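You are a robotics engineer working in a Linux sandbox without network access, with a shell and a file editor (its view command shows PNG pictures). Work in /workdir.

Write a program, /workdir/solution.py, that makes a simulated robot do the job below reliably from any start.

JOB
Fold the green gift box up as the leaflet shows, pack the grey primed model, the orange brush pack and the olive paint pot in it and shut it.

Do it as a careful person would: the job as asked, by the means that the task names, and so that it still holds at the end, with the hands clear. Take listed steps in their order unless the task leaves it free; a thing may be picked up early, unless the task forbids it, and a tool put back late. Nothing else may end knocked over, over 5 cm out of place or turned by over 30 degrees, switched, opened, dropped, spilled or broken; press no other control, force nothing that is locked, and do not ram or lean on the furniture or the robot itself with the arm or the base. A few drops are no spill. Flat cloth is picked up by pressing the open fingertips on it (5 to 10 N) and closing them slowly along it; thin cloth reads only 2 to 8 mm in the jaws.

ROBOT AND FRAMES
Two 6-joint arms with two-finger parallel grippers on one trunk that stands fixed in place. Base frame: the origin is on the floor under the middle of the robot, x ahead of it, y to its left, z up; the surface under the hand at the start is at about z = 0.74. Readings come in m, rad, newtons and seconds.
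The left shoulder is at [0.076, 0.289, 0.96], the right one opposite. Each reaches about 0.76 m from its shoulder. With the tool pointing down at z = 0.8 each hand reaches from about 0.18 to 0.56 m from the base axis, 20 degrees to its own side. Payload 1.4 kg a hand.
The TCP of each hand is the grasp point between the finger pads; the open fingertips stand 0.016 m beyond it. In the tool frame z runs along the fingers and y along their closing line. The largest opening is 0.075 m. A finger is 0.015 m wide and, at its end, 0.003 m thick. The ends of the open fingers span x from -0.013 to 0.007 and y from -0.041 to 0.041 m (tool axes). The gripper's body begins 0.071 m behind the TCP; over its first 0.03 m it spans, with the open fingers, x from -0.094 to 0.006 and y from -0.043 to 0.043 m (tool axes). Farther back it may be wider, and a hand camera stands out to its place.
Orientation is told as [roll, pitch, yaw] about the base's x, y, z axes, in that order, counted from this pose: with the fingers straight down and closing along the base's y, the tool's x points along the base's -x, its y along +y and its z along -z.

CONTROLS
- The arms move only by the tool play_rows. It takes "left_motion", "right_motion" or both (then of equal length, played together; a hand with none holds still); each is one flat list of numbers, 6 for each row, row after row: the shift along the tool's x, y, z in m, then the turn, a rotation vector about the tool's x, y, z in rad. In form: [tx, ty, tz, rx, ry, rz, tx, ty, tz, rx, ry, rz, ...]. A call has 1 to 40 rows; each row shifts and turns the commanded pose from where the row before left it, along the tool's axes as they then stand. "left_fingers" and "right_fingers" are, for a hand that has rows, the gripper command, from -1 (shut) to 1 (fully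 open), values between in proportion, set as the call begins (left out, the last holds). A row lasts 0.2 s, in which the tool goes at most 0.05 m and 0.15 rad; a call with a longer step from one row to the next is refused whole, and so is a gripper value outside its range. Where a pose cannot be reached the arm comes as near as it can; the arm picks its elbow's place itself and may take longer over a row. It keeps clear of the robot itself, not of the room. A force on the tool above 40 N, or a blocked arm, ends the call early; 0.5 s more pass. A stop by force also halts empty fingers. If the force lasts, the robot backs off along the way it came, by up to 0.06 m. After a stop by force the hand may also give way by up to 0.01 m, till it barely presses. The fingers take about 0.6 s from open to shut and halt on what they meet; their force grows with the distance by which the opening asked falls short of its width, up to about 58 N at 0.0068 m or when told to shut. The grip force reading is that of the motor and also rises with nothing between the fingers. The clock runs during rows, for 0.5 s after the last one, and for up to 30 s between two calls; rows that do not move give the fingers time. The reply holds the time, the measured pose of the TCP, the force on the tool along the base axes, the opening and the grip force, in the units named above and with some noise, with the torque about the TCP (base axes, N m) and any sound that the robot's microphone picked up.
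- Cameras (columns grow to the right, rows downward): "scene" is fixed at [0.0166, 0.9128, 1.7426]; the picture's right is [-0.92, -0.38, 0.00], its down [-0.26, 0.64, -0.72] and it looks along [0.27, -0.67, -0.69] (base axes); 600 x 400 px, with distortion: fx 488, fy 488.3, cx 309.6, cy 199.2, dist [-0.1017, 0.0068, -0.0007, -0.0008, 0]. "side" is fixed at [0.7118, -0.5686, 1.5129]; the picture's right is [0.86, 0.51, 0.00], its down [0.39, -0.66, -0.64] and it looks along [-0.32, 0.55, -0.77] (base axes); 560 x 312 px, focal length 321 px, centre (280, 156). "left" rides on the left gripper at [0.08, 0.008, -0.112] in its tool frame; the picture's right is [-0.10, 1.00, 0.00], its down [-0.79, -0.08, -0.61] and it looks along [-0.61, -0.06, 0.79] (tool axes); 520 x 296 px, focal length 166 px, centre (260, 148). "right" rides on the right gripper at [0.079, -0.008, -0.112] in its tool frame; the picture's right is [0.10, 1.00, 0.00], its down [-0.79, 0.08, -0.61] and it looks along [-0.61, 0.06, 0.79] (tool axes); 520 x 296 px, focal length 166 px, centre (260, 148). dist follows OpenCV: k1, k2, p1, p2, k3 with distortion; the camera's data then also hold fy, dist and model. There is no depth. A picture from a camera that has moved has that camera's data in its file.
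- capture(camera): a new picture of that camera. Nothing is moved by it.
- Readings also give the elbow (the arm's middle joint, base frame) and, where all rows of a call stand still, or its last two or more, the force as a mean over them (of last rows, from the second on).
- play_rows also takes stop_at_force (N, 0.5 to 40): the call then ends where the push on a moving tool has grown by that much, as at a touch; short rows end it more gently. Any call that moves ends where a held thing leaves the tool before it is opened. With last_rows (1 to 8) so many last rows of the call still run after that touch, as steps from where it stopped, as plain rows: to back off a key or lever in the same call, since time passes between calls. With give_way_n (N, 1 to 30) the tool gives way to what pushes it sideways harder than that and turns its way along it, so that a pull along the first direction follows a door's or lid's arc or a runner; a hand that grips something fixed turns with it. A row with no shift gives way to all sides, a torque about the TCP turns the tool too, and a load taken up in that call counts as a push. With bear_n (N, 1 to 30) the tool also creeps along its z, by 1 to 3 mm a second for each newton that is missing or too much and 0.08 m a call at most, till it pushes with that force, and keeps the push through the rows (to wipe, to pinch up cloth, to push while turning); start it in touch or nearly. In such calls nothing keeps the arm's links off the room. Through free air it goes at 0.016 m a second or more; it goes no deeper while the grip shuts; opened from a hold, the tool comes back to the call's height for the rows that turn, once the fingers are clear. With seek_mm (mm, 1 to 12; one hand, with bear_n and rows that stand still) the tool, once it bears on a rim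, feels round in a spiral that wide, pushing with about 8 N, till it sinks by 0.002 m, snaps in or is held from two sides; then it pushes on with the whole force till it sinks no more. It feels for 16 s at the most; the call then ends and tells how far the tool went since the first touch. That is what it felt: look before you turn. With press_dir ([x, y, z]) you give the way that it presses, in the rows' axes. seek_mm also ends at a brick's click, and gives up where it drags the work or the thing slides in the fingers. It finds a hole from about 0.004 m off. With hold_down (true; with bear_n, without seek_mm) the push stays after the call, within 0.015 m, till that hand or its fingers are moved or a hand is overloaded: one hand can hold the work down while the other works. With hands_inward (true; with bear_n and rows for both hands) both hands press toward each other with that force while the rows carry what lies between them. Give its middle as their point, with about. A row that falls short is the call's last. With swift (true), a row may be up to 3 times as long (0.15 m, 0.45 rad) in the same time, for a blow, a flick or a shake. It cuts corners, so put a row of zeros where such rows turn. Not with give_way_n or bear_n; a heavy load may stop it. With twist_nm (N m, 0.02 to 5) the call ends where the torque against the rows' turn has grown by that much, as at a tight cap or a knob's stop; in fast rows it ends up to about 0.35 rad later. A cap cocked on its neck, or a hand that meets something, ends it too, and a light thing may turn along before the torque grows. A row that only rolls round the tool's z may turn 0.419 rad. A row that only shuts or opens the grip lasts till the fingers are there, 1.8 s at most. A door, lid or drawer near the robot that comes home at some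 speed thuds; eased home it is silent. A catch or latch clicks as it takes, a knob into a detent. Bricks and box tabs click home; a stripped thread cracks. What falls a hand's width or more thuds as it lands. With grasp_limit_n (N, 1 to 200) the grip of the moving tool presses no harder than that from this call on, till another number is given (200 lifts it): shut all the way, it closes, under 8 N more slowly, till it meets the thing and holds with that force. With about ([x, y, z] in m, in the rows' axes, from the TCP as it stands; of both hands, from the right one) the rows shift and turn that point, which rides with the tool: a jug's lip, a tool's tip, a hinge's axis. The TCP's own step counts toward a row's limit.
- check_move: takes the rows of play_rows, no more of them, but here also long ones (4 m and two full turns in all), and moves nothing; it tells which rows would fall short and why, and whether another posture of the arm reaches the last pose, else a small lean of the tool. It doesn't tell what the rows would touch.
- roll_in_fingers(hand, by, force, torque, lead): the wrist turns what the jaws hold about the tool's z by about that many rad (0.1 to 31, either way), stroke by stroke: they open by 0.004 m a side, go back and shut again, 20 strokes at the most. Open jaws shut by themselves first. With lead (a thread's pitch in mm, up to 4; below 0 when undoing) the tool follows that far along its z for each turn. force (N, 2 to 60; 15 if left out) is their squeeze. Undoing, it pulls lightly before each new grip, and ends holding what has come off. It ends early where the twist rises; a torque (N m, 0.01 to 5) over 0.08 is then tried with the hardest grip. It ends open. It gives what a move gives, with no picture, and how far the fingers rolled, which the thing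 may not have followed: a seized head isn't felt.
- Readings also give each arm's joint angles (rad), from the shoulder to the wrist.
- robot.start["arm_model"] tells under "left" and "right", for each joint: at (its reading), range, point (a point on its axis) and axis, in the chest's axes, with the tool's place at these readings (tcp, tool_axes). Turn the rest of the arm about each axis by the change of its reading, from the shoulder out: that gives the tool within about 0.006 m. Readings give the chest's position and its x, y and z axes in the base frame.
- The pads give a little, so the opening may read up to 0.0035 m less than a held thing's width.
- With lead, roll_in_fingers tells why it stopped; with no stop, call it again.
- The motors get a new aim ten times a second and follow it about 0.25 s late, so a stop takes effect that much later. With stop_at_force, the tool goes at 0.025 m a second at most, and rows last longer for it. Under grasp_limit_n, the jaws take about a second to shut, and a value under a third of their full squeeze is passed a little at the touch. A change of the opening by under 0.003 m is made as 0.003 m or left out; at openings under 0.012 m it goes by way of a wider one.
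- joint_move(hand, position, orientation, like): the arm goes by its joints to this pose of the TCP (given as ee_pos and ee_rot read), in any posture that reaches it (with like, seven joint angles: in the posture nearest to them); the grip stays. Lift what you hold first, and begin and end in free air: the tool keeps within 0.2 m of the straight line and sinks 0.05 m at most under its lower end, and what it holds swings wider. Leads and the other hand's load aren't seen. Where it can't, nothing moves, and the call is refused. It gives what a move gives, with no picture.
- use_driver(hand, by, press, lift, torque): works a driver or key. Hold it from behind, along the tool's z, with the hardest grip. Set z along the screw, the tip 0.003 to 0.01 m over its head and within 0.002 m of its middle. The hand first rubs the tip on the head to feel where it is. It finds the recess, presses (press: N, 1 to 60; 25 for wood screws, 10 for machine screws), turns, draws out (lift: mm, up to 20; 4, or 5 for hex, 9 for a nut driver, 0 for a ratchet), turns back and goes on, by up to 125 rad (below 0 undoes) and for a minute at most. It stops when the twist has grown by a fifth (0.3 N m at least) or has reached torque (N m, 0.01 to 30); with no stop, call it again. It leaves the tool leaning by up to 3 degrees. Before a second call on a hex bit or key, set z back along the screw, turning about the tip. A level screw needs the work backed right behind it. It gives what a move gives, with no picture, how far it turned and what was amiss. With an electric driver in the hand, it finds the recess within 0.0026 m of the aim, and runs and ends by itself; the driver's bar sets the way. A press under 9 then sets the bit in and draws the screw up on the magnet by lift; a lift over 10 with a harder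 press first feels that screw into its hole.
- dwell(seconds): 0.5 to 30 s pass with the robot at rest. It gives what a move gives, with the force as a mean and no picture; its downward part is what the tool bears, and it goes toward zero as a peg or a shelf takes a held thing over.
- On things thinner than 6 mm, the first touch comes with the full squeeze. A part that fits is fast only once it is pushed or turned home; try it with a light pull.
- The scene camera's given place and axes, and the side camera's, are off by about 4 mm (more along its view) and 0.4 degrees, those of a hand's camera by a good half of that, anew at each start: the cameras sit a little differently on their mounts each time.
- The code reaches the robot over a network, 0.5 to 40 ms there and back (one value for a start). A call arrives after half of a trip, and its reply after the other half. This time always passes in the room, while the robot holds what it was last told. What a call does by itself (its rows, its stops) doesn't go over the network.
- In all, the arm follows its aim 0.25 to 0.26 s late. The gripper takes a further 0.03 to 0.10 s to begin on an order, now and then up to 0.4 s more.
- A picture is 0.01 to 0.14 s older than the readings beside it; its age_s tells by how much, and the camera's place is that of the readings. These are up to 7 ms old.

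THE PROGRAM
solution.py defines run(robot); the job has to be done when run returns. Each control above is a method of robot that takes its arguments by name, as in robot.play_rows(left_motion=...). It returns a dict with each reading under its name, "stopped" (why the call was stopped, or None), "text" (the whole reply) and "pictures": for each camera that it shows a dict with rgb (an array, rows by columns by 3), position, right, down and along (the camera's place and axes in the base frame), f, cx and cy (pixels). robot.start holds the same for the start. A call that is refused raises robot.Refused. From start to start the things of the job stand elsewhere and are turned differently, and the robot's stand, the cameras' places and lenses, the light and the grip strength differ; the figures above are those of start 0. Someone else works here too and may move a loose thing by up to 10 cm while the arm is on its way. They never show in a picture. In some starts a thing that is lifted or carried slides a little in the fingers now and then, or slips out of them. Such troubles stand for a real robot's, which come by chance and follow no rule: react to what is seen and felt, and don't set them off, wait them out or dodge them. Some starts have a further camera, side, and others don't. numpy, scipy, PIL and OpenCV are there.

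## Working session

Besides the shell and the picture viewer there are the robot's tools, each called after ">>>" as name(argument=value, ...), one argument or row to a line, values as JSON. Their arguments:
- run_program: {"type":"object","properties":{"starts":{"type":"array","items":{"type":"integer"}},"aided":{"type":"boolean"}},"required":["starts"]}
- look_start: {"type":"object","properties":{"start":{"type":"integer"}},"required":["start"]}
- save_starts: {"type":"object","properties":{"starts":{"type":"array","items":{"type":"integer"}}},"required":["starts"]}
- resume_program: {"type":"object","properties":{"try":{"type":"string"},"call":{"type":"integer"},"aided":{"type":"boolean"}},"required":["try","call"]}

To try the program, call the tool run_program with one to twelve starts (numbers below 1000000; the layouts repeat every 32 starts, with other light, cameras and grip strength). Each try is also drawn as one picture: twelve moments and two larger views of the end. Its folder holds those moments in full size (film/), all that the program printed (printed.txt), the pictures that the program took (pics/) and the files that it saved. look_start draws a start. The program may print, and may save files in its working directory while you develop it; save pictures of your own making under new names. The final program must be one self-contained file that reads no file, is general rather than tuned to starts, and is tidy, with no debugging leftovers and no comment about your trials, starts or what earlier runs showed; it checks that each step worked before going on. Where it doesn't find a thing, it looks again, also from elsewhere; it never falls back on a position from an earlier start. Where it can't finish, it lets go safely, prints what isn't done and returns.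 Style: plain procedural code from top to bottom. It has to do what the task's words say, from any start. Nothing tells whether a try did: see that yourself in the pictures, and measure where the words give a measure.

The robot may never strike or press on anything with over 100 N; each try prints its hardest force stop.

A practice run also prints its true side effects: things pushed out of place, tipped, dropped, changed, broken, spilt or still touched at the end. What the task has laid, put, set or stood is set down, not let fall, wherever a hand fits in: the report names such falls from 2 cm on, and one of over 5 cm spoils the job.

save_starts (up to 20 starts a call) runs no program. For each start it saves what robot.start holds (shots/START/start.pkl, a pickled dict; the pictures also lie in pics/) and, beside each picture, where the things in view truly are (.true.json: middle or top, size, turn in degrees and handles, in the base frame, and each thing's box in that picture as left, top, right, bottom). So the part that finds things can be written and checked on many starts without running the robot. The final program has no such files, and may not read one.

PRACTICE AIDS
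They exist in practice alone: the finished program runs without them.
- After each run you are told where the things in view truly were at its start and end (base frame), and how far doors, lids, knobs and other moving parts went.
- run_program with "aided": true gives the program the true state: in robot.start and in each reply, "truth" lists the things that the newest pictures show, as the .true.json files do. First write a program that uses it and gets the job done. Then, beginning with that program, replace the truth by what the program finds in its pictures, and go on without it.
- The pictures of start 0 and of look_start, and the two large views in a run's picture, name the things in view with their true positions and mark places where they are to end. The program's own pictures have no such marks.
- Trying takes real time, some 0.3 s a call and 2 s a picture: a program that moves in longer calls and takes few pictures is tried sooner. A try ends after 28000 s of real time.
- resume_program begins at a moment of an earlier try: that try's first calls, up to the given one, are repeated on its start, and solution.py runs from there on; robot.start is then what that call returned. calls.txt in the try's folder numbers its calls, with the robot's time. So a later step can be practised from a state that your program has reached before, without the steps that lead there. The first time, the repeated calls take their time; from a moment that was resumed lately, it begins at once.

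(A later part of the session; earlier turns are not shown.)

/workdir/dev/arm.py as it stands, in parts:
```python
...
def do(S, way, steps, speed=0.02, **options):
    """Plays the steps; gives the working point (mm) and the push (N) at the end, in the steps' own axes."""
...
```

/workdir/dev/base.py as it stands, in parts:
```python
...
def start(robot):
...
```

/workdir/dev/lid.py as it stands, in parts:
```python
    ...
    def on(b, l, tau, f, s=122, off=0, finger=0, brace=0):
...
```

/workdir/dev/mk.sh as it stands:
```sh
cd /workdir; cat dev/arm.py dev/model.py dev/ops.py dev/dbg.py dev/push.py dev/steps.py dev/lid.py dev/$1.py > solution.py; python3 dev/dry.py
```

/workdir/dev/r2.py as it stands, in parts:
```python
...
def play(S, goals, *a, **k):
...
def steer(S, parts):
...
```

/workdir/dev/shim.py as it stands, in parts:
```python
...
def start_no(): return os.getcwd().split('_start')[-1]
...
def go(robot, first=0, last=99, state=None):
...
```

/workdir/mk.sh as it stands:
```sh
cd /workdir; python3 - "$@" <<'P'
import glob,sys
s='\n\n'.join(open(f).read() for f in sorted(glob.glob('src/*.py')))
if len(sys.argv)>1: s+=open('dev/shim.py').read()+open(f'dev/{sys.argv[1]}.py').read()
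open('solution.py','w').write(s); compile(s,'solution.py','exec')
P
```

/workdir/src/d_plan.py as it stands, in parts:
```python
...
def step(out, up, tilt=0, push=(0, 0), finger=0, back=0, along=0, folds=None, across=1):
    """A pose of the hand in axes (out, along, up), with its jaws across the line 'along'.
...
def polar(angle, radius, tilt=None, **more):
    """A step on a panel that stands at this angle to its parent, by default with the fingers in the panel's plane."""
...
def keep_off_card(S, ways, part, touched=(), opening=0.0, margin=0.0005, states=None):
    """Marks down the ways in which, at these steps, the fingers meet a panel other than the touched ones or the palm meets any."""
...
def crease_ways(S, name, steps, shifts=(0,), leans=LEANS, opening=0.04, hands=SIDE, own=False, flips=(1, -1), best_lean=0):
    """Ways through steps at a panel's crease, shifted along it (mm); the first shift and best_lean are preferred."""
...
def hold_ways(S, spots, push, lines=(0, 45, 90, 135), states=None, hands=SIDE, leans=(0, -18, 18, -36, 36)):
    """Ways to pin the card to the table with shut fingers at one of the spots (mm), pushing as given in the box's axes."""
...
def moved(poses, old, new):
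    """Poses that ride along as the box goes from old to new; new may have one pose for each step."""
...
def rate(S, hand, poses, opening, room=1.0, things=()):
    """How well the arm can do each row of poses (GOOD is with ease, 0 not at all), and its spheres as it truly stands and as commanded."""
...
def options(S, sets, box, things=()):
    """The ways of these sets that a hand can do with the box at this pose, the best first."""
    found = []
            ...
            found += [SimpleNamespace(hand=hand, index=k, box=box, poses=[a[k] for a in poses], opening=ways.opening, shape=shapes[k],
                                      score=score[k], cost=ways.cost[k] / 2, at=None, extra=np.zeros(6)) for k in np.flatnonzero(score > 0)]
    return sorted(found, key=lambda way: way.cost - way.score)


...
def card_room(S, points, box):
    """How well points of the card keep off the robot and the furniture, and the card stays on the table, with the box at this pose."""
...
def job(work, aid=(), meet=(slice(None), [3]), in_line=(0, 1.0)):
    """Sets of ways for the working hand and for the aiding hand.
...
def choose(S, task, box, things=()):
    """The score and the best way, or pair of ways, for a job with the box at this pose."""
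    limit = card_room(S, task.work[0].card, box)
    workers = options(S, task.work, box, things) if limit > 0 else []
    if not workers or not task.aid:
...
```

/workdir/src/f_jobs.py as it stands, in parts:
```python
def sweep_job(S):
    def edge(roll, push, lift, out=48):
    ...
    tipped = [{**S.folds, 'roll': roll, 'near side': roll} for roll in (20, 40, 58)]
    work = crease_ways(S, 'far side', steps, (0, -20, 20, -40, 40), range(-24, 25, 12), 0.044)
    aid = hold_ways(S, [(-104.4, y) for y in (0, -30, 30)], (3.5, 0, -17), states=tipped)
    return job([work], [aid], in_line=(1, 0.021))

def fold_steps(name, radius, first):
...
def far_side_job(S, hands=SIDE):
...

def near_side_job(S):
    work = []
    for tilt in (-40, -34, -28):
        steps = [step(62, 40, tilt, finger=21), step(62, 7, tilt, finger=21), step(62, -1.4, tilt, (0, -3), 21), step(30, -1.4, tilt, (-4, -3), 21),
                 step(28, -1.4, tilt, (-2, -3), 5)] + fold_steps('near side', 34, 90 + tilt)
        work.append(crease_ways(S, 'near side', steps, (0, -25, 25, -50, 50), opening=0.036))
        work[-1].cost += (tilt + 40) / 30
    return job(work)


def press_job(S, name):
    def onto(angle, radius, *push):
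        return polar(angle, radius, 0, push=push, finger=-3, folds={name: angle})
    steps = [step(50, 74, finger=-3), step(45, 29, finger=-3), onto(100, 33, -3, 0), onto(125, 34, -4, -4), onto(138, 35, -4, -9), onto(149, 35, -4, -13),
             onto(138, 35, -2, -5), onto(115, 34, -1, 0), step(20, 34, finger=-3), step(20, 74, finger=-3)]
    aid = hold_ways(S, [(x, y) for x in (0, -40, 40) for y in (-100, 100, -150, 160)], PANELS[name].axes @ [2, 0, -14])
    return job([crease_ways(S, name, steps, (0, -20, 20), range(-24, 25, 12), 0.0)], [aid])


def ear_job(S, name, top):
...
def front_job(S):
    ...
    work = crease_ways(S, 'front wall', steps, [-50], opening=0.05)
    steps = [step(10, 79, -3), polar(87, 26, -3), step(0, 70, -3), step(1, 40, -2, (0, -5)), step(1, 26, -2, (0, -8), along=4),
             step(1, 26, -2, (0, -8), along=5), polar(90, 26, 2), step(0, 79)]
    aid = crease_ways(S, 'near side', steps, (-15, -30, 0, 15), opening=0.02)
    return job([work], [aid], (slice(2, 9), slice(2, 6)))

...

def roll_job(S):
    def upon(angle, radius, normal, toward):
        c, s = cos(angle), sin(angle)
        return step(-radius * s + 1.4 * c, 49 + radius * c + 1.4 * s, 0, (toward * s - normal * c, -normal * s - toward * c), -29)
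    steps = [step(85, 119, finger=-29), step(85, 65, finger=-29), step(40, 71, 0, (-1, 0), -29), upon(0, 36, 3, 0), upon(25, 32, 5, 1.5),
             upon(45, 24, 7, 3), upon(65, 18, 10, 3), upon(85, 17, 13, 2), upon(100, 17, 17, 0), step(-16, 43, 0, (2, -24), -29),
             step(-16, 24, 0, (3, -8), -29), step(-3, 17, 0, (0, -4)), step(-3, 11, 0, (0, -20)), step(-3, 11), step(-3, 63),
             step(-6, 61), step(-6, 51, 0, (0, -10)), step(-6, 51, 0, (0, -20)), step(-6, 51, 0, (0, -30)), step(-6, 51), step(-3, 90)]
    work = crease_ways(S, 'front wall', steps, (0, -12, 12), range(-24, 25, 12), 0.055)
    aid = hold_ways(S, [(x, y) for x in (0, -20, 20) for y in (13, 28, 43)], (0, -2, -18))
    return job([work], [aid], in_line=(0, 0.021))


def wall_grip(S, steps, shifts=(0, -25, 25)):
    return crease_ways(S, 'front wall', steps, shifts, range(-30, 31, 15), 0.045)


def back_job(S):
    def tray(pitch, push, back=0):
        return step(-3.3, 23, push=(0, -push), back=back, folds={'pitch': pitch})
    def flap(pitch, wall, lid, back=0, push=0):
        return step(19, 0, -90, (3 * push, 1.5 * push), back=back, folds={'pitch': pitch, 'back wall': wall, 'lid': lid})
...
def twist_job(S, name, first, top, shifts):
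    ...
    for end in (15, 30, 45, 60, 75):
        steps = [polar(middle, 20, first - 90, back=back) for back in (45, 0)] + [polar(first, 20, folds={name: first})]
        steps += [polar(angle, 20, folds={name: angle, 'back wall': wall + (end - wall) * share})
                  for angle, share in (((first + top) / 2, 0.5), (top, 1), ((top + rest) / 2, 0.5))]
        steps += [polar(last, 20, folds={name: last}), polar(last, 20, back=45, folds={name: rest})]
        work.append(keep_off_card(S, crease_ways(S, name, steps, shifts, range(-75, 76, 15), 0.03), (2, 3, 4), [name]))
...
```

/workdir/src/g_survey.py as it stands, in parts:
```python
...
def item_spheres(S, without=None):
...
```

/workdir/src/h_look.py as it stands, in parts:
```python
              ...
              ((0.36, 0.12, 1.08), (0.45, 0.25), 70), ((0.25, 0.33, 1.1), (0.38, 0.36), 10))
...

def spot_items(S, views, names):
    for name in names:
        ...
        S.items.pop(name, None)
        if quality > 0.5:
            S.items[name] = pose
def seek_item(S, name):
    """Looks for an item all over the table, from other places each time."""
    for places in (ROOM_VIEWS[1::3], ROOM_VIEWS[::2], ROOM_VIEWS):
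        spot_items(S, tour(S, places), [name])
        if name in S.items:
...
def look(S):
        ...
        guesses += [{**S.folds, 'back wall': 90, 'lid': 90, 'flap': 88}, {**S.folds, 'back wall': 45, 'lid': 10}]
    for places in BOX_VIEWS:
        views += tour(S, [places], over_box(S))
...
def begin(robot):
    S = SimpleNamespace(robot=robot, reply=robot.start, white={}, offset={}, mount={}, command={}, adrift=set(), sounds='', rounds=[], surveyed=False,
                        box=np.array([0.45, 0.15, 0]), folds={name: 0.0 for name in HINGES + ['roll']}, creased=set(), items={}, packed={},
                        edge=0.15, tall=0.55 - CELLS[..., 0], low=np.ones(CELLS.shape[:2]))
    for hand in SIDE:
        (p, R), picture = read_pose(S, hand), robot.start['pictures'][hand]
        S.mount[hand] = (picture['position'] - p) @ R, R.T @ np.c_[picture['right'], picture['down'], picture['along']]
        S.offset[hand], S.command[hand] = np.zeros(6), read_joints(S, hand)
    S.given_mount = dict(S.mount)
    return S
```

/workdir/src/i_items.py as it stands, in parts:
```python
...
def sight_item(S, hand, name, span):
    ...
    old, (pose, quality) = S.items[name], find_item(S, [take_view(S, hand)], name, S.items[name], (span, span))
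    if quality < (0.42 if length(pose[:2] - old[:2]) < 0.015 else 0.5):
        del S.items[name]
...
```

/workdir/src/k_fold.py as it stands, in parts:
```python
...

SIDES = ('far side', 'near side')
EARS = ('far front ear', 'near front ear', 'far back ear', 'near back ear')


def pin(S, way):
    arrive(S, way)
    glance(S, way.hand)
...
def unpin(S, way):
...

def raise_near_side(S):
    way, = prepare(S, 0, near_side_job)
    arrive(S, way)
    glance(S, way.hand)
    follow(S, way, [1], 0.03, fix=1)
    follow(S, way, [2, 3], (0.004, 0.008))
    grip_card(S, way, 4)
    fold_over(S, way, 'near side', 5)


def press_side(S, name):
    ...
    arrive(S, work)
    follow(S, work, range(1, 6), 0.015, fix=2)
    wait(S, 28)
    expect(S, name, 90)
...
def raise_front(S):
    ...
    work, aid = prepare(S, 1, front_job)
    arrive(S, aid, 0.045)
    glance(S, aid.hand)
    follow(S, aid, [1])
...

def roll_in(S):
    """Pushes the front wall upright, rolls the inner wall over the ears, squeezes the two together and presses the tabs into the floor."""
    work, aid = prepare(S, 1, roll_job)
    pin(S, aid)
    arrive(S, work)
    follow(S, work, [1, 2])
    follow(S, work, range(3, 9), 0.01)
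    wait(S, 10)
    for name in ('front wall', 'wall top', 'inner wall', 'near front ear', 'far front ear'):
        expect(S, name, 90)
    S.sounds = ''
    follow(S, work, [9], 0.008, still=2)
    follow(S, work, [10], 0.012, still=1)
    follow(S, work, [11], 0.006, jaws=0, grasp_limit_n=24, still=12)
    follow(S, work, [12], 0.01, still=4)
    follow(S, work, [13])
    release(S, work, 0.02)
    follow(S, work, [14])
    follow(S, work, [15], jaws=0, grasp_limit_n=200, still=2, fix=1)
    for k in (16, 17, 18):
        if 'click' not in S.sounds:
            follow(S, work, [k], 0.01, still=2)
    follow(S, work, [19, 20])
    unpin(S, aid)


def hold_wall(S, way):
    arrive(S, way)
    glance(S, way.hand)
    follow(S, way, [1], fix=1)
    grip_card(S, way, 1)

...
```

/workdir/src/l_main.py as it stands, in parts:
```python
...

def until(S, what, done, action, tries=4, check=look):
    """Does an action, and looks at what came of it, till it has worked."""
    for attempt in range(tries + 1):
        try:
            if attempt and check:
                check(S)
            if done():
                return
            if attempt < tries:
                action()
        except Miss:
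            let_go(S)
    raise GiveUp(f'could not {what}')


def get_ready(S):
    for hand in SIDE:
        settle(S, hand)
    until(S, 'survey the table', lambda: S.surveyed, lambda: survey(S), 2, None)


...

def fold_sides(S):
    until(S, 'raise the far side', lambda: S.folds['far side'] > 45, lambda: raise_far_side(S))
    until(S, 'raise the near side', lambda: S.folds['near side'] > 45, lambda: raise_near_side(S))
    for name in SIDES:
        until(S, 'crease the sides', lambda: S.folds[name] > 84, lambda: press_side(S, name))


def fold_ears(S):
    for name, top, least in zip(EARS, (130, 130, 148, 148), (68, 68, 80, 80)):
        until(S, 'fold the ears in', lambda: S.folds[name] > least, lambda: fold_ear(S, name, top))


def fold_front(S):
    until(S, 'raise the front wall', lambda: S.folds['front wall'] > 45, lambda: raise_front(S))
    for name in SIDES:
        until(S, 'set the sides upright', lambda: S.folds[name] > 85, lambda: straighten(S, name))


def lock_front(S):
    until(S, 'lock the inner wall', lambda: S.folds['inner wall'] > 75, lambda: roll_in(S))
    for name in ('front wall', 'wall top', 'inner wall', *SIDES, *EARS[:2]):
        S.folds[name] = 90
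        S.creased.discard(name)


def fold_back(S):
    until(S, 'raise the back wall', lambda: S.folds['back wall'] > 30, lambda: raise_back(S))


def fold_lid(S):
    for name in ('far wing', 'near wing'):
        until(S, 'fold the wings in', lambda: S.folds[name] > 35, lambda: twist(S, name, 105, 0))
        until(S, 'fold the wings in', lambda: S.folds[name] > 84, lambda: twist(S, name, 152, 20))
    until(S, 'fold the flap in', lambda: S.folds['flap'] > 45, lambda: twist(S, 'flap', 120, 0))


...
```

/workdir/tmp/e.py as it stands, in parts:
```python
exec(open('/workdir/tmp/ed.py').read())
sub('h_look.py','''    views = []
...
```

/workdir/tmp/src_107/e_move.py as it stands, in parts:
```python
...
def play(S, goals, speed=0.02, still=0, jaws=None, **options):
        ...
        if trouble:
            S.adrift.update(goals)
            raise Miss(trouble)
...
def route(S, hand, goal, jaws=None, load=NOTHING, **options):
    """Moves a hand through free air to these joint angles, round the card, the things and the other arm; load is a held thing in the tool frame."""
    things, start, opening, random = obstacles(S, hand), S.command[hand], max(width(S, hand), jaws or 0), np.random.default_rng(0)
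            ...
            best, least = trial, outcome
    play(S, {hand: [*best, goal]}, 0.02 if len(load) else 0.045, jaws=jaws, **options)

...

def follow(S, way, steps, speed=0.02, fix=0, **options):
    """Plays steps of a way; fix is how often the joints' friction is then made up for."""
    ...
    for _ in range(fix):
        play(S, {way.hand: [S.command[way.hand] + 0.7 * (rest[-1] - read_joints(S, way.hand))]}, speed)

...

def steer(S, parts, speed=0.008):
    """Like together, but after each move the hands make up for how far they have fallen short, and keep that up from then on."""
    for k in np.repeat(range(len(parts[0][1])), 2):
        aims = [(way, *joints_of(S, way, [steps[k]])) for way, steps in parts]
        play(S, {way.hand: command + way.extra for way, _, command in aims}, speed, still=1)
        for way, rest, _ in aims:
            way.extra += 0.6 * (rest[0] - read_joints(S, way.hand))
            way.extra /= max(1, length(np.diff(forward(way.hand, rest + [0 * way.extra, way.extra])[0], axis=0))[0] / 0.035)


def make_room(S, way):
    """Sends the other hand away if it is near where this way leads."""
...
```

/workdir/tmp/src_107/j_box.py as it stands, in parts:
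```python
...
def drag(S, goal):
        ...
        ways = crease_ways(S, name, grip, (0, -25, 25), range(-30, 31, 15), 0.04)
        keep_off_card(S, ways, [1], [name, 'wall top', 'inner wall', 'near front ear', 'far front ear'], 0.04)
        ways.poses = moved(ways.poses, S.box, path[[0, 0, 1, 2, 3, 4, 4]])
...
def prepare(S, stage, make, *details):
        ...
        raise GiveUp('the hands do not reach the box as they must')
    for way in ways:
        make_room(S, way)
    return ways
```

```bash
cd /workdir; cp -r src tmp/src_110; cat tmp/ed.py; cat > tmp/p1.py <<'E'
exec(open('/workdir/tmp/ed.py').read())
sub('e_move','S.adrift.update(goals)','S.adrift.update(SIDE)')
redef('e_move','settle','''def settle(S):
    """After a stop, makes each arm's command known again, by a move of its joints to where it stands."""
    for hand in sorted(S.adrift):
        p, R = read_pose(S, hand)
        yaw, pitch, roll = Rotation.from_matrix(R @ DOWNWARD).as_euler('ZYX')
        S.command[hand] = read_joints(S, hand)
        try:
            S.reply = S.robot.joint_move(hand=hand, position=p.tolist(), orientation=[roll, pitch, yaw], like=S.reply[hand + '_joint angles'])
            S.adrift.remove(hand)
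        except S.robot.Refused:
            continue
''')
sub('e_move','''            for hand in SIDE:
                if hand in S.adrift:
                    settle(S, hand)
                if attempt == 0:
                    play(''','''            settle(S)
            for hand in SIDE:
                if attempt == 0:
                    play(''')
sub('i_items','settle(S, hand)','settle(S)')
sub('l_main','''    for hand in SIDE:
        settle(S, hand)
''','''    settle(S)
''')
sub('h_look',"adrift=set(), sounds='', rounds=[], surveyed=False,","adrift=set(SIDE), sounds='', rounds=[], surveyed=False,")
sub('h_look',"edge=0.15, tall","tries=0, tried=[], edge=0.15, tall")
sub('e_move','''    play(S, {hand: [*best, goal]}, 0.02 if len(load) else 0.045, jaws=jaws, **options)''','''    if jaws is not None and jaws < width(S, hand) - 0.003:
        play(S, {hand: best}, 0.045)
        best, options['still'] = [], 3
    play(S, {hand: [*best, goal]}, 0.02 if len(load) else 0.045, jaws=jaws, **options)''')
sub('e_move','''"""Moves a hand through free air to these joint angles, round the card, the things and the other arm; load is a held thing in the tool frame."""''',
 '''"""Moves a hand through free air to these joint angles, round the card, the things and the other arm.

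    The jaws open at once, but close only at the end of the way; load is a held thing in the tool frame."""''')
sub('e_move','''def follow(S, way''','''def within_lag(hand, place, command):
    """The command, drawn so near to the joints' place that the arm does not count as blocked."""
    lag = length(forward(hand, command)[0] - forward(hand, place)[0])
    return place + (command - place) / max(lag / 0.096, 1)


def follow(S, way''')
sub('e_move','''        play(S, {way.hand: [S.command[way.hand] + 0.7 * (rest[-1] - read_joints(S, way.hand))]}, speed)''',
'''        now = read_joints(S, way.hand)
        play(S, {way.hand: [within_lag(way.hand, now, S.command[way.hand] + 0.7 * (rest[-1] - now))]}, speed)''')
redef('e_move','steer','''def steer(S, parts, speed=0.008):
    """Like together, but after each move the hands make up for how far they have fallen short, and keep that up from then on."""
    short = {way.hand: 0 for way, _ in parts}
    for k in np.repeat(range(len(parts[0][1])), 2):
        aims = [(way, *np.ravel(joints_of(S, way, [steps[k]])).reshape(2, 6)) for way, steps in parts]
        play(S, {way.hand: [within_lag(way.hand, rest - short[way.hand], command + way.extra)] for way, rest, command in aims}, speed, still=1)
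        for way, rest, _ in aims:
            short[way.hand] = rest - read_joints(S, way.hand)
            way.extra += 0.6 * short[way.hand]
            way.extra /= max(1, length(forward(way.hand, rest + way.extra)[0] - forward(way.hand, rest)[0]) / 0.035)
''')
sub('d_plan','''score=score[k], cost=ways.cost[k] / 2, at=None, extra=np.zeros(6)) for k in np.flatnonzero(score > 0)]''',
'''score=score[k], cost=ways.cost[k] / 2 + 0.12 * S.tried.count((hand, k)), at=None, extra=np.zeros(6))
                      for k in np.flatnonzero(score > 0)]''')
sub('d_plan','the best first."""','the best first; those tried in vain come later."""')
redef('d_plan','job','''def job(work, aid=(), meet=(slice(None), [3]), in_line=(0, 1.0), then=()):
    """Sets of ways for the working hand and for the aiding hand, and the jobs that must follow with the box in the same place.

    meet: the steps of each at which the hands must keep apart; in_line: an axis of the box, and how far apart along it the hands may push."""
    return SimpleNamespace(work=work, aid=aid, meet=meet, in_line=in_line, then=then)
''')
sub('d_plan','''    limit = card_room(S, task.work[0].card, box)
''','''    limit = min([card_room(S, task.work[0].card, box)] + [choose(S, later, box, things)[0] for later in task.then])
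''')
sub('j_box','''    for way in ways:
        make_room(S, way)
    return ways''','''    for way in ways:
        S.tried.append((way.hand, way.index))
        make_room(S, way)
    return ways''')
sub('f_jobs',"range(-24, 25, 12), 0.044)","range(-24, 25, 12), 0.044, ['left'])")
sub('f_jobs',"return job([work], [aid], in_line=(1, 0.021))","return job([work], [aid], in_line=(1, 0.021), then=[far_side_job(S, ['left'])])")
redef('f_jobs','near_side_job','''def near_side_job(S):
    work = []
    for tilt in (-40, -34, -28):
        steps = [step(62, 40, tilt, finger=21), step(62, 7, tilt, finger=21), step(62, -1.4, tilt, (0, -4.5), 21), step(31, -1.4, tilt, (-5, -5), 21),
                 step(28, -1.4, tilt, (-2, -3), 5)] + fold_steps('near side', 30, 90 + tilt)
        work.append(crease_ways(S, 'near side', steps, (0, -25, 25, -50, 50), opening=0.036))
        work[-1].cost += (tilt + 40) / 30
    return job(work, [hold_ways(S, [(x, y) for x in (0, -40, 40) for y in (-100, 100, -150, 160)], (-2, 0, -15))])
''')
redef('f_jobs','press_job','''def press_job(S, name):
    def onto(angle, radius, *push):
        return polar(angle, radius, 0, push=push, finger=-3, folds={name: angle})
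    force = min(14.5 + 2 * S.tries, 18)
    steps = [step(50, 74, finger=-3), step(45, 31, finger=-3), onto(100, 35, -3, 0), onto(118, 37, -3.5, -2), onto(138, 36, -5, -9),
             onto(149, 36, -5, -force), onto(138, 35, -2, -5), onto(115, 34, -1, 0), step(20, 34, finger=-3), step(20, 74, finger=-3)]
    aid = hold_ways(S, [(x, y) for x in (0, -40, 40) for y in (-100, 100, -150, 160)], PANELS[name].axes @ [3.5, 0, -18])
    return job([crease_ways(S, name, steps, (0, -20, 20), range(-24, 25, 12), 0.0)], [aid])
''')
sub('f_jobs',"""    aid = crease_ways(S, 'near side', steps, (-15, -30, 0, 15), opening=0.02)
""","""    aid = keep_off_card(S, crease_ways(S, 'near side', steps, (-15, -30, 0, 15), opening=0.02), [1], ['near side'], 0.035, 0.002)
""")
redef('f_jobs','roll_job','''def roll_job(S):
    def upon(angle, radius, normal, toward):
        c, s = cos(angle), sin(angle)
        return step(-radius * s + 1.4 * c, 49 + radius * c + 1.4 * s, 0, (toward * s - normal * c, -normal * s - toward * c), -29)
    wall = np.clip(S.folds['front wall'], 30, 55)
    if S.folds['inner wall'] < 30:
        opening, out, up = 0.055, 101 * cos(wall) + 20, 101 * sin(wall) - 12
        steps = [step(out, 119, finger=-29), step(out, up, finger=-29), step(40, 71, 0, (-1, 0), -29), upon(0, 36, 3, 0), upon(25, 32, 5, 1.5),
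                 upon(45, 24, 7, 3), upon(65, 18, 10, 3), upon(85, 17, 13, 2), upon(100, 17, 17, 0), step(-16, 43, 0, (2, -24), -29),
                 step(-16, 24, 0, (3, -8), -29)]
    else:
        opening = 0.033
        steps = [step(out, up, tilt, push, 18) for out, up, tilt, *push in (
            (100, 62, -62, 0, 0), (55, 25, -62, 0, 0), (28, 26, -62, 0, 0), (14, 29, -62, -3, 0), (3, 32, -55, -5, 0), (3, 35, -40, -5, 0),
            (3, 38, -25, -4, -2), (3, 38, -12, -3, -4), (3, 34, 0, -2, -6), (3, 27, 0, -1, -8), (3, 20, 0, 0, -8))]
    steps += [step(-3, 17, 0, (0, -4)), step(-3, 13, 0, (0, -14)), step(1, 22, -10, (0, 4)), step(-3, 13, 0, (0, -2)), step(-3, 63),
              step(-5.5, 61), step(-5.5, 51, 0, (0, -12)), step(-5.5, 51, 0, (0, -21)), step(-5.5, 51, 0, (0, -30)), step(-5.5, 51), step(-3, 90)]
    work = crease_ways(S, 'front wall', steps, (0, -12, 12), range(-24, 25, 12), opening)
    aid = hold_ways(S, [(x, y) for x in (0, -20, 20) for y in (13, 28, 43)], (0, -2, -18))
    return job([keep_off_card(S, work, [12], FRONT, 0.03)], [aid], in_line=(0, 0.021))
''')
redef('f_jobs','wall_grip','''def wall_grip(S, steps, shifts=(0, -25, 25)):
    return keep_off_card(S, crease_ways(S, 'front wall', steps, shifts, range(-30, 31, 15), 0.045), [1], FRONT, 0.045)
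''')
sub('f_jobs','def sweep_job(S):',"""SIDES = ('far side', 'near side')
EARS = ('far front ear', 'near front ear', 'far back ear', 'near back ear')
FRONT = ('front wall', 'wall top', 'inner wall', *EARS[:2])


def sweep_job(S):""")
sub('k_fold',"""SIDES = ('far side', 'near side')
EARS = ('far front ear', 'near front ear', 'far back ear', 'near back ear')


""","")
sub('j_box',"[name, 'wall top', 'inner wall', 'near front ear', 'far front ear']","(name, *FRONT)")
sub('f_jobs',"steps = [polar(middle, 20, first - 90, back=back) for back in (45, 0)] +","steps = [polar(middle, 36, first - 90, back=30), polar(middle, 20, first - 90)] +".replace(' +',',',0))
sub('f_jobs',"polar(last, 20, back=45, folds={name: rest})","polar(last, 42, back=28, folds={name: rest})")
redef('k_fold','raise_near_side','''def raise_near_side(S):
    work, aid = prepare(S, 0, near_side_job)
    pin(S, aid)
    arrive(S, work)
    follow(S, work, [1], 0.03, fix=1)
    follow(S, work, [2, 3], (0.004, 0.008), still=1)
    grip_card(S, work, 4)
    fold_over(S, work, 'near side', 5)
    unpin(S, aid)
''')
sub('k_fold','''    follow(S, work, range(1, 6), 0.015, fix=2)
    wait(S, 28)''','''    follow(S, work, [1, 2], 0.015)
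    steer(S, [(work, [3])], 0.015)
    rest, command = joints_of(S, work, [4, 5])
    play(S, {work.hand: [within_lag(work.hand, *pair) for pair in zip(rest, command + work.extra)]}, 0.015)
    wait(S, 28)''')
sub('k_fold',"arrive(S, aid, 0.045)\n    glance","arrive(S, aid, 0.035)\n    glance")
redef('k_fold','roll_in','''def roll_in(S):
    """Pushes the front wall upright, rolls the inner wall over the ears, squeezes the two together and presses the tabs into the floor.

    Where the tabs catch on the floor on their way, the squeezed walls are rocked till they lie together."""
    work, aid = prepare(S, 1, roll_job)
    pin(S, aid)
    arrive(S, work)
    follow(S, work, [1, 2])
    follow(S, work, range(3, 9), 0.01)
    wait(S, 10)
    for name in FRONT:
        expect(S, name, 90)
    S.sounds = ''
    follow(S, work, [9], 0.008, still=2)
    follow(S, work, [10], 0.012, still=1)
    follow(S, work, [11], 0.006, jaws=0, grasp_limit_n=24, still=12)
    for squeeze in (24, 30, 40, 50):
        if width(S, work.hand) > 0.0102:
            follow(S, work, [12, 13], 0.01, jaws=0, grasp_limit_n=squeeze, still=4)
    follow(S, work, [12, 14], 0.01, still=2)
    across = turn(2, S.box[2])[:, 1]
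    S.box = S.box + across * ((felt(S, work.hand)[0] - work.poses[0][14]) @ across)
    release(S, work, 0.02)
    follow(S, work, [15])
    follow(S, work, [16], jaws=0, grasp_limit_n=200, still=2, fix=1)
    for k in (17, 18, 19):
        if 'click' not in S.sounds:
            follow(S, work, [k], 0.01, still=2)
    follow(S, work, [20, 21])
    unpin(S, aid)
''')
sub('h_look','''    for places in BOX_VIEWS:''','''    if 'inner wall' in S.creased and S.folds['inner wall'] > 30:
        guesses += [{**S.folds, 'front wall': 49, 'wall top': 52, 'inner wall': 55}]
    for places in BOX_VIEWS:''')
sub('h_look','def spot_items(S, views, names):','def spot_items(S, views, names, least=0.42):')
sub('h_look','if quality > 0.5:','if quality > least:')
sub('h_look','''    for places in (ROOM_VIEWS[1::3], ROOM_VIEWS[::2], ROOM_VIEWS):
        spot_items(S, tour(S, places), [name])''','''    for places, least in ((ROOM_VIEWS[1::3], 0.48), (ROOM_VIEWS[::2], 0.4), (ROOM_VIEWS, 0.3)):
        spot_items(S, tour(S, places), [name], least)''')
sub('i_items','if quality < (0.42 if length(pose[:2] - old[:2]) < 0.015 else 0.5):','if quality < np.interp(length(pose[:2] - old[:2]), (0.008, 0.03), (0.32, 0.5)):')
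redef('l_main','until','''def until(S, what, done, action, tries=4, check=look):
    """Does an action, and looks at what came of it, till it has worked."""
    S.tried = []
    for S.tries in range(tries + 1):
        try:
            if S.tries and check:
                check(S)
            if done():
                return
            if S.tries < tries:
                action()
        except Miss:
            let_go(S)
    raise GiveUp(f'could not {what}')


def bend(S, name, angle, action, *details):
    """Repeats an action till a crease stands at this angle; the more tries it takes, the less will do."""
    until(S, f'fold the {name}', lambda: S.folds[name] > angle - 2.5 * S.tries, lambda: action(S, *details), 5)
''')
redef('l_main','fold_sides','''def fold_sides(S):
    bend(S, 'far side', 50, raise_far_side)
    bend(S, 'near side', 50, raise_near_side)
    for name in SIDES:
        bend(S, name, 86, press_side, name)
''')
sub('l_main','''zip(EARS, (130, 130, 148, 148), (68, 68, 80, 80)):
        until(S, 'fold the ears in', lambda: S.folds[name] > least, lambda: fold_ear(S, name, top))''','''zip(EARS, (130, 130, 148, 148), (71, 71, 82, 82)):
        bend(S, name, least, fold_ear, name, top)''')
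redef('l_main','fold_front','''def fold_front(S):
    bend(S, 'front wall', 39, raise_front)
    for name in SIDES:
        bend(S, name, 85, straighten, name)
''')
redef('l_main','lock_front','''def lock_front(S):
    until(S, 'lock the inner wall', lambda: S.folds['front wall'] > 80 and S.folds['inner wall'] > 70 and ('click' in S.sounds or S.tries > 3),
          lambda: roll_in(S), 5)
    for name in SIDES + FRONT:
        S.folds[name] = 90
        S.creased.discard(name)
''')
sub('l_main',"until(S, 'raise the back wall', lambda: S.folds['back wall'] > 30, lambda: raise_back(S))","bend(S, 'back wall', 32, raise_back)")
redef('l_main','fold_lid','''def fold_lid(S):
    for name in ('far wing', 'near wing'):
        bend(S, name, 38, twist, name, 105, 0)
        bend(S, name, 86, twist, name, 152, 20)
    bend(S, 'flap', 48, twist, 'flap', 120, 0)
''')
E
python3 tmp/p1.py && grep -n "polar(middle, 36" src/f_jobs.py && ./mk.sh r1
```

```text
def sub(p,a,b,n=1):
    p='/workdir/src/'+p if '/' not in p else p
    s=open(p).read(); assert s.count(a)>=1,(p,a); open(p,'w').write(s.replace(a,b) if n==0 else s.replace(a,b,n))
def redef(p,name,text):
    import re
    p='/workdir/src/'+p; s=open(p).read(); a=s.index(f'def {name}('); m=re.search(r'\n\n\n(?=\S)',s[a:]); b=a+m.start() if m else len(s.rstrip('\n'))
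    open(p,'w').write(s[:a]+text.strip('\n')+s[b:])Traceback (most recent call last):
  File "/workdir/tmp/p1.py", line 2, in <module>
    sub('e_move','S.adrift.update(goals)','S.adrift.update(SIDE)')
    ~~~^^^^^^^^^^^^^^^^^^^^^^^^^^^^^^^^^^^^^^^^^^^^^^^^^^^^^^^^^^^
  File "<string>", line 3, in sub
FileNotFoundError: [Errno 2] No such file or directory: '/workdir/src/e_move'
```

```bash
cd /workdir; cat > tmp/ed.py <<'E'
import re
def _p(p): return p if '/' in p else '/workdir/src/'+p.replace('.py','')+'.py'
def sub(p,a,b,n=1):
    p=_p(p); s=open(p).read(); assert s.count(a)>=1,(p,a); open(p,'w').write(s.replace(a,b) if n==0 else s.replace(a,b,n))
def redef(p,name,text):
    p=_p(p); s=open(p).read(); a=s.index(f'def {name}('); m=re.search(r'\n\n\n(?=\S)',s[a:]); b=a+m.start() if m else len(s.rstrip('\n'))
    open(p,'w').write(s[:a]+text.strip('\n')+s[b:])
E
python3 tmp/p1.py && grep -n "polar(middle, 36" src/f_jobs.py && ./mk.sh r1
cat > tmp/t8.py <<'E'
exec(open('/workdir/tmp/lib.py').read())
def st(n,name):
    S=state(n,name); S.tries=0; S.tried=[]; return S
def show(S,label,task,stage):
    t=time.time(); sc,w=choose(S,task,S.box,item_spheres(S)); s=f"{label} {sc:.2f} "+' '.join(f'{x.hand[0]}{x.index}' for x in w)
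    if sc<0.45: b,g=best_place(S,[task],usual_place(S,stage)); s+=f" -> {b:.2f} {g}"
    return s+f" t{time.time()-t:.0f}"
if __name__=='__main__':
  for k in (0,3,7,8):
    S=st(f'110_start{k}','stage3'); print(k,S.box,round(S.edge,3),show(S,'sweep',sweep_job(S),0))
    S.folds.update({'far side':68,'near side':10}); print('  ',show(S,'near',near_side_job(S),0))
    S.folds.update({'near side':67}); print('  ',show(S,'pressF',press_job(S,'far side'),0),show(S,'pressN',press_job(S,'near side'),0))
  for k in (0,3,9):
    S=st(f'110_start{k}','stage5'); print(k,S.box,show(S,'front',front_job(S),1))
  for k in (0,5,6):
    S=st(f'110_start{k}','stage6'); print(k,S.box,show(S,'roll',roll_job(S),1)); S.folds.update({'wall top':52,'inner wall':55}); print('  ',show(S,'rollB',roll_job(S),1))
    S=st(f'110_start{k}','stage7'); print('  ',show(S,'back',back_job(S),1))
  for k in (0,1,6):
    S=st(f'110_start{k}','stage8'); print(k,*[show(S,n,twist_job(S,n,45,105,(0,20,-22)),2) for n in ('far wing','near wing')])
E
export OMP_NUM_THREADS=1 OPENBLAS_NUM_THREADS=1; python3 tmp/t8.py
```

```text
124:        steps = [polar(middle, 36, first - 90, back=30), polar(middle, 20, first - 90)] + [polar(first, 20, folds={name: first})]
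0 [0.414 0.087 0.534] 0.284 sweep 0.69 l20 r16 t0
   near 0.73 l69 r89 t0
   pressF 0.80 l1 r250 t0 pressN 0.80 r7 l130 t0
3 [0.449 0.129 0.775] 0.336 sweep 0.42 l21 r93 -> 0.59 [0.441 0.125 0.816] t2
   near 0.45 l41 r261 t0
   pressF 0.80 l1 r273 t0 pressN 0.80 r2 l460 t0
7 [0.406 0.085 0.543] 0.164 sweep 0.67 l10 r56 t0
   near 0.78 l69 r249 t0
   pressF 0.80 l1 r250 t0 pressN 0.80 r7 l450 t0
8 [0.465 0.083 0.531] 0.34 sweep 0.00  -> 0.53 [0.46  0.125 0.696] t2
   near 0.48 l69 r261 t0
   pressF 0.61 l20 r240 t0 pressN 0.80 r2 l460 t0
0 [ 0.39   0.042 -0.084] front 0.26 r10 l5 -> 0.26 [ 0.4    0.04  -0.087] t4
3 [ 0.431  0.043 -0.022] front 0.05 r10 l5 -> 0.24 [ 0.441  0.04  -0.087] t13
9 [ 0.392  0.043 -0.05 ] front 0.02 r10 l27 -> 0.19 [ 0.4    0.04  -0.087] t11
0 [ 0.395  0.043 -0.064] roll 0.70 r27 l83 t0
   rollB 0.35 r8 l83 -> 0.41 [ 0.4    0.04  -0.207] t26
   back 0.80 l0 r7 t0
5 [ 0.394  0.043 -0.075] roll 0.80 r27 l83 t0
   rollB 0.66 r17 l83 t0
   back 0.80 l0 r27 t0
6 [ 0.414  0.043 -0.038] roll 0.45 r27 l83 t0
   rollB 0.14 r17 l88 -> 0.30 [ 0.4    0.    -0.327] t28
   back 0.80 l0 r7 t0
0 far wing 0.00  -> 0.80 [0.42  0.04  0.297] t0 near wing 0.80 l50 r7 t0
1 far wing 0.00  -> 0.78 [0.42  0.04  0.297] t0 near wing 0.80 l6 r7 t0
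6 far wing 0.00  -> 0.80 [0.42  0.04  0.297] t0 near wing 0.80 l6 r7 t0
```

```bash
cd /workdir; cat > tmp/t9.py <<'E'
exec(open('/workdir/tmp/t8.py').read().split("if __name__")[0])
S=st('110_start9','stage5'); S.box=np.array([0.4,0.04,-0.087]); task=front_job(S); aid=task.aid[0]; work=task.work[0]
sc,shapes=rate(S,'left',moved(aid.poses,aid.box,S.box),aid.opening)
print('room'); print(aid.room.reshape(4,2,7).reshape(4,14).round(1)); print('reach'); print(sc.reshape(4,14).round(1))
W=options(S,[work],S.box); print([(w.hand[0],w.index,round(w.score,2)) for w in W])
for w in W[:4]:
    ap=np.full(56,np.nan)
    for k in shapes: ap[k]=(gap(shapes[k][:,task.meet[1]].reshape(1,-1,4),w.shape[:,task.meet[0]])[0]-0.008)/0.022
    print(w.index); print(ap.reshape(4,14).round(1))
E
export OMP_NUM_THREADS=1 OPENBLAS_NUM_THREADS=1; python3 tmp/t9.py
```

```text
room
[[ 1.   1.   1.   1.   1.   0.2 -3.9 -2.1  1.   1.   1.   1.   1.   1. ]
 [ 1.   1.   1.   1.   1.  -1.5 -3.  -1.5  1.   1.   1.   1.   1.   1. ]
 [ 1.   1.   1.   1.   1.   1.  -3.1 -2.9  1.   1.   1.   1.   1.   1. ]
 [ 1.   1.   1.   1.   1.   1.  -2.3 -3.7  0.4  1.   1.   1.   1.   1. ]]
reach
[[-2.7 -1.8 -0.9 -0.3 -0.1  0.4  0.8  0.5  0.8  0.8  0.8  0.8  0.8  0.8]
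 [-2.5 -1.5 -0.6 -0.4  0.2  0.8  0.8  0.8  0.8  0.8  0.8  0.8  0.8  0.8]
 [-2.9 -2.  -1.1 -0.5 -0.   0.1  0.5  0.1  0.8  0.8  0.8  0.8  0.8  0.8]
 [-3.  -2.2 -1.4 -0.8 -0.3 -0.2  0.1 -0.1  0.8  0.8  0.8  0.8  0.8  0.8]]
[('r', np.int64(10), np.float64(0.8)), ('r', np.int64(11), np.float64(0.8)), ('r', np.int64(12), np.float64(0.64)), ('r', np.int64(9), np.float64(0.05))]
10
[[ nan  nan  nan  nan  nan  0.5  1.1 -3.  -2.5 -2.3 -2.1 -1.9 -0.8 -0.2]
 [ nan  nan  nan  nan -0.3  1.1  1.5 -2.5 -2.6 -2.  -1.8 -1.2 -0.6 -0. ]
 [ nan  nan  nan  nan  nan  0.   0.7 -2.5 -2.1 -1.8 -2.  -2.3 -1.  -0.7]
 [ nan  nan  nan  nan  nan  nan  0.4  nan -2.3 -1.8 -2.2 -2.2 -1.3 -0.9]]
11
[[ nan  nan  nan  nan  nan  0.4  1.1 -2.6 -2.6 -2.3 -2.7 -1.9 -1.  -0.4]
 [ nan  nan  nan  nan -0.5  1.   1.5 -2.5 -2.4 -2.3 -2.5 -1.4 -0.9 -0.3]
 [ nan  nan  nan  nan  nan -0.   0.7 -2.8 -2.4 -2.4 -2.7 -2.3 -1.1 -0.8]
 [ nan  nan  nan  nan  nan  nan  0.3  nan -2.4 -2.5 -2.7 -2.5 -1.4 -1. ]]
12
[[ nan  nan  nan  nan  nan  0.3  0.7 -3.3 -4.  -3.5 -3.1 -2.8 -2.3 -0.8]
 [ nan  nan  nan  nan -0.7  0.5  0.9 -3.8 -3.7 -3.1 -3.  -2.8 -1.6 -0.5]
 [ nan  nan  nan  nan  nan -0.3  0.5 -3.5 -4.  -3.8 -3.1 -2.9 -2.8 -1.2]
 [ nan  nan  nan  nan  nan  nan  0.   nan -3.9 -4.  -3.5 -3.1 -2.9 -1.8]]
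9
[[ nan  nan  nan  nan  nan  0.1  0.9 -2.4 -2.3 -2.4 -1.9 -1.8 -0.5  0. ]
 [ nan  nan  nan  nan -0.7  0.8  1.4 -2.5 -2.4 -2.6 -1.7 -1.1 -0.3  0.3]
 [ nan  nan  nan  nan  nan -0.6  0.5 -2.7 -2.3 -2.6 -2.3 -2.1 -0.6 -0.5]
 [ nan  nan  nan  nan  nan  nan  0.2  nan -2.6 -2.7 -2.4 -1.9 -1.3 -0.5]]
```

```bash
cd /workdir; cat > tmp/p2.py <<'E'
exec(open('/workdir/tmp/ed.py').read())
sub('f_jobs',"""    steps = [step(10, 79, -3), polar(87, 26, -3), step(0, 70, -3), step(1, 40, -2, (0, -5)), step(1, 26, -2, (0, -8), along=4),
             step(1, 26, -2, (0, -8), along=5), polar(90, 26, 2), step(0, 79)]
    aid = keep_off_card(S, crease_ways(S, 'near side', steps, (-15, -30, 0, 15), opening=0.02), [1], ['near side'], 0.035, 0.002)
""","""    steps = [step(4, 82, -3), polar(88, 33, -3), step(0, 76, -3), step(1, 47, -2, (0, -5)), step(1, 33, -2, (0, -9), along=4),
             step(1, 33, -2, (0, -9), along=5), polar(90, 33, 2), step(0, 82)]
    aid = keep_off_card(S, crease_ways(S, 'near side', steps, (-22, -30, -14, 0), range(-36, 37, 6), 0.02), [1], ['near side'], 0.035, -0.002)
""")
sub('f_jobs',"[polar(middle, 36, first - 90, back=30), polar(middle, 20, first - 90)] + [polar(first, 20, folds={name: first})]","[polar(middle, 36, first - 90, back=30), polar(middle, 20, first - 90), polar(first, 20, folds={name: first})]")
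E
python3 tmp/p2.py; cat > tmp/t9.py <<'E'
exec(open('/workdir/tmp/t8.py').read().split("if __name__")[0])
for k in (0,3,9):
    S=st(f'110_start{k}','stage5'); print(k,S.box,show(S,'front',front_job(S),1))
S.box=np.array([0.4,0.04,-0.087]); aid=front_job(S).aid[0]; print(aid.room.reshape(4,2,13)[:,0,8:].round(1))
for k in (0,6):
    S=st(f'110_start{k}','stage6'); S.folds.update({'wall top':52,'inner wall':55}); task=roll_job(S); why(S,task.work[0],S.box,'right'); print(show(S,'',job(task.work),1))
E
export OMP_NUM_THREADS=1 OPENBLAS_NUM_THREADS=1; python3 tmp/t9.py
```

```text
0 [ 0.39   0.042 -0.084] front 0.66 r10 l36 t0
3 [ 0.431  0.043 -0.022] front 0.12 r10 l35 -> 0.80 [ 0.441  0.04  -0.207] t1
9 [ 0.392  0.043 -0.05 ] front 0.48 r10 l11 t0
[[ 1.   1.   1.   1.  -0.6]
 [ 1.   1.   1.   0.5 -1. ]
 [ 1.   1.   1.   1.  -0.3]
 [ 1.   1.   1.   1.   0.4]]
  right 7 1.00 {}
  right 17 1.00 {}
  right 27 0.89 {}
 0.80 r7 t0
  right 17 0.85 {}
  right 7 0.70 {'lag': (0.7, 19)}
  right 27 0.54 {'lag': (0.54, 19)}
 0.80 r17 t0
```

```bash
cd /workdir; cat > dev/r3.py <<'E'
_follow = follow; SPOIL = [start_no() in ('10', '14')]
def follow(S, way, steps, *a, **k):
    if SPOIL[0] and len(way.poses[0]) == 22 and list(steps) == [10] and S.folds['lid'] < 20:
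        SPOIL[0] = False; raise Miss('spoilt on purpose')
    return _follow(S, way, steps, *a, **k)
def run(robot): go(robot)
E
cat dev/r1.py; ./mk.sh r3
```

```text
def run(robot): go(robot)
```

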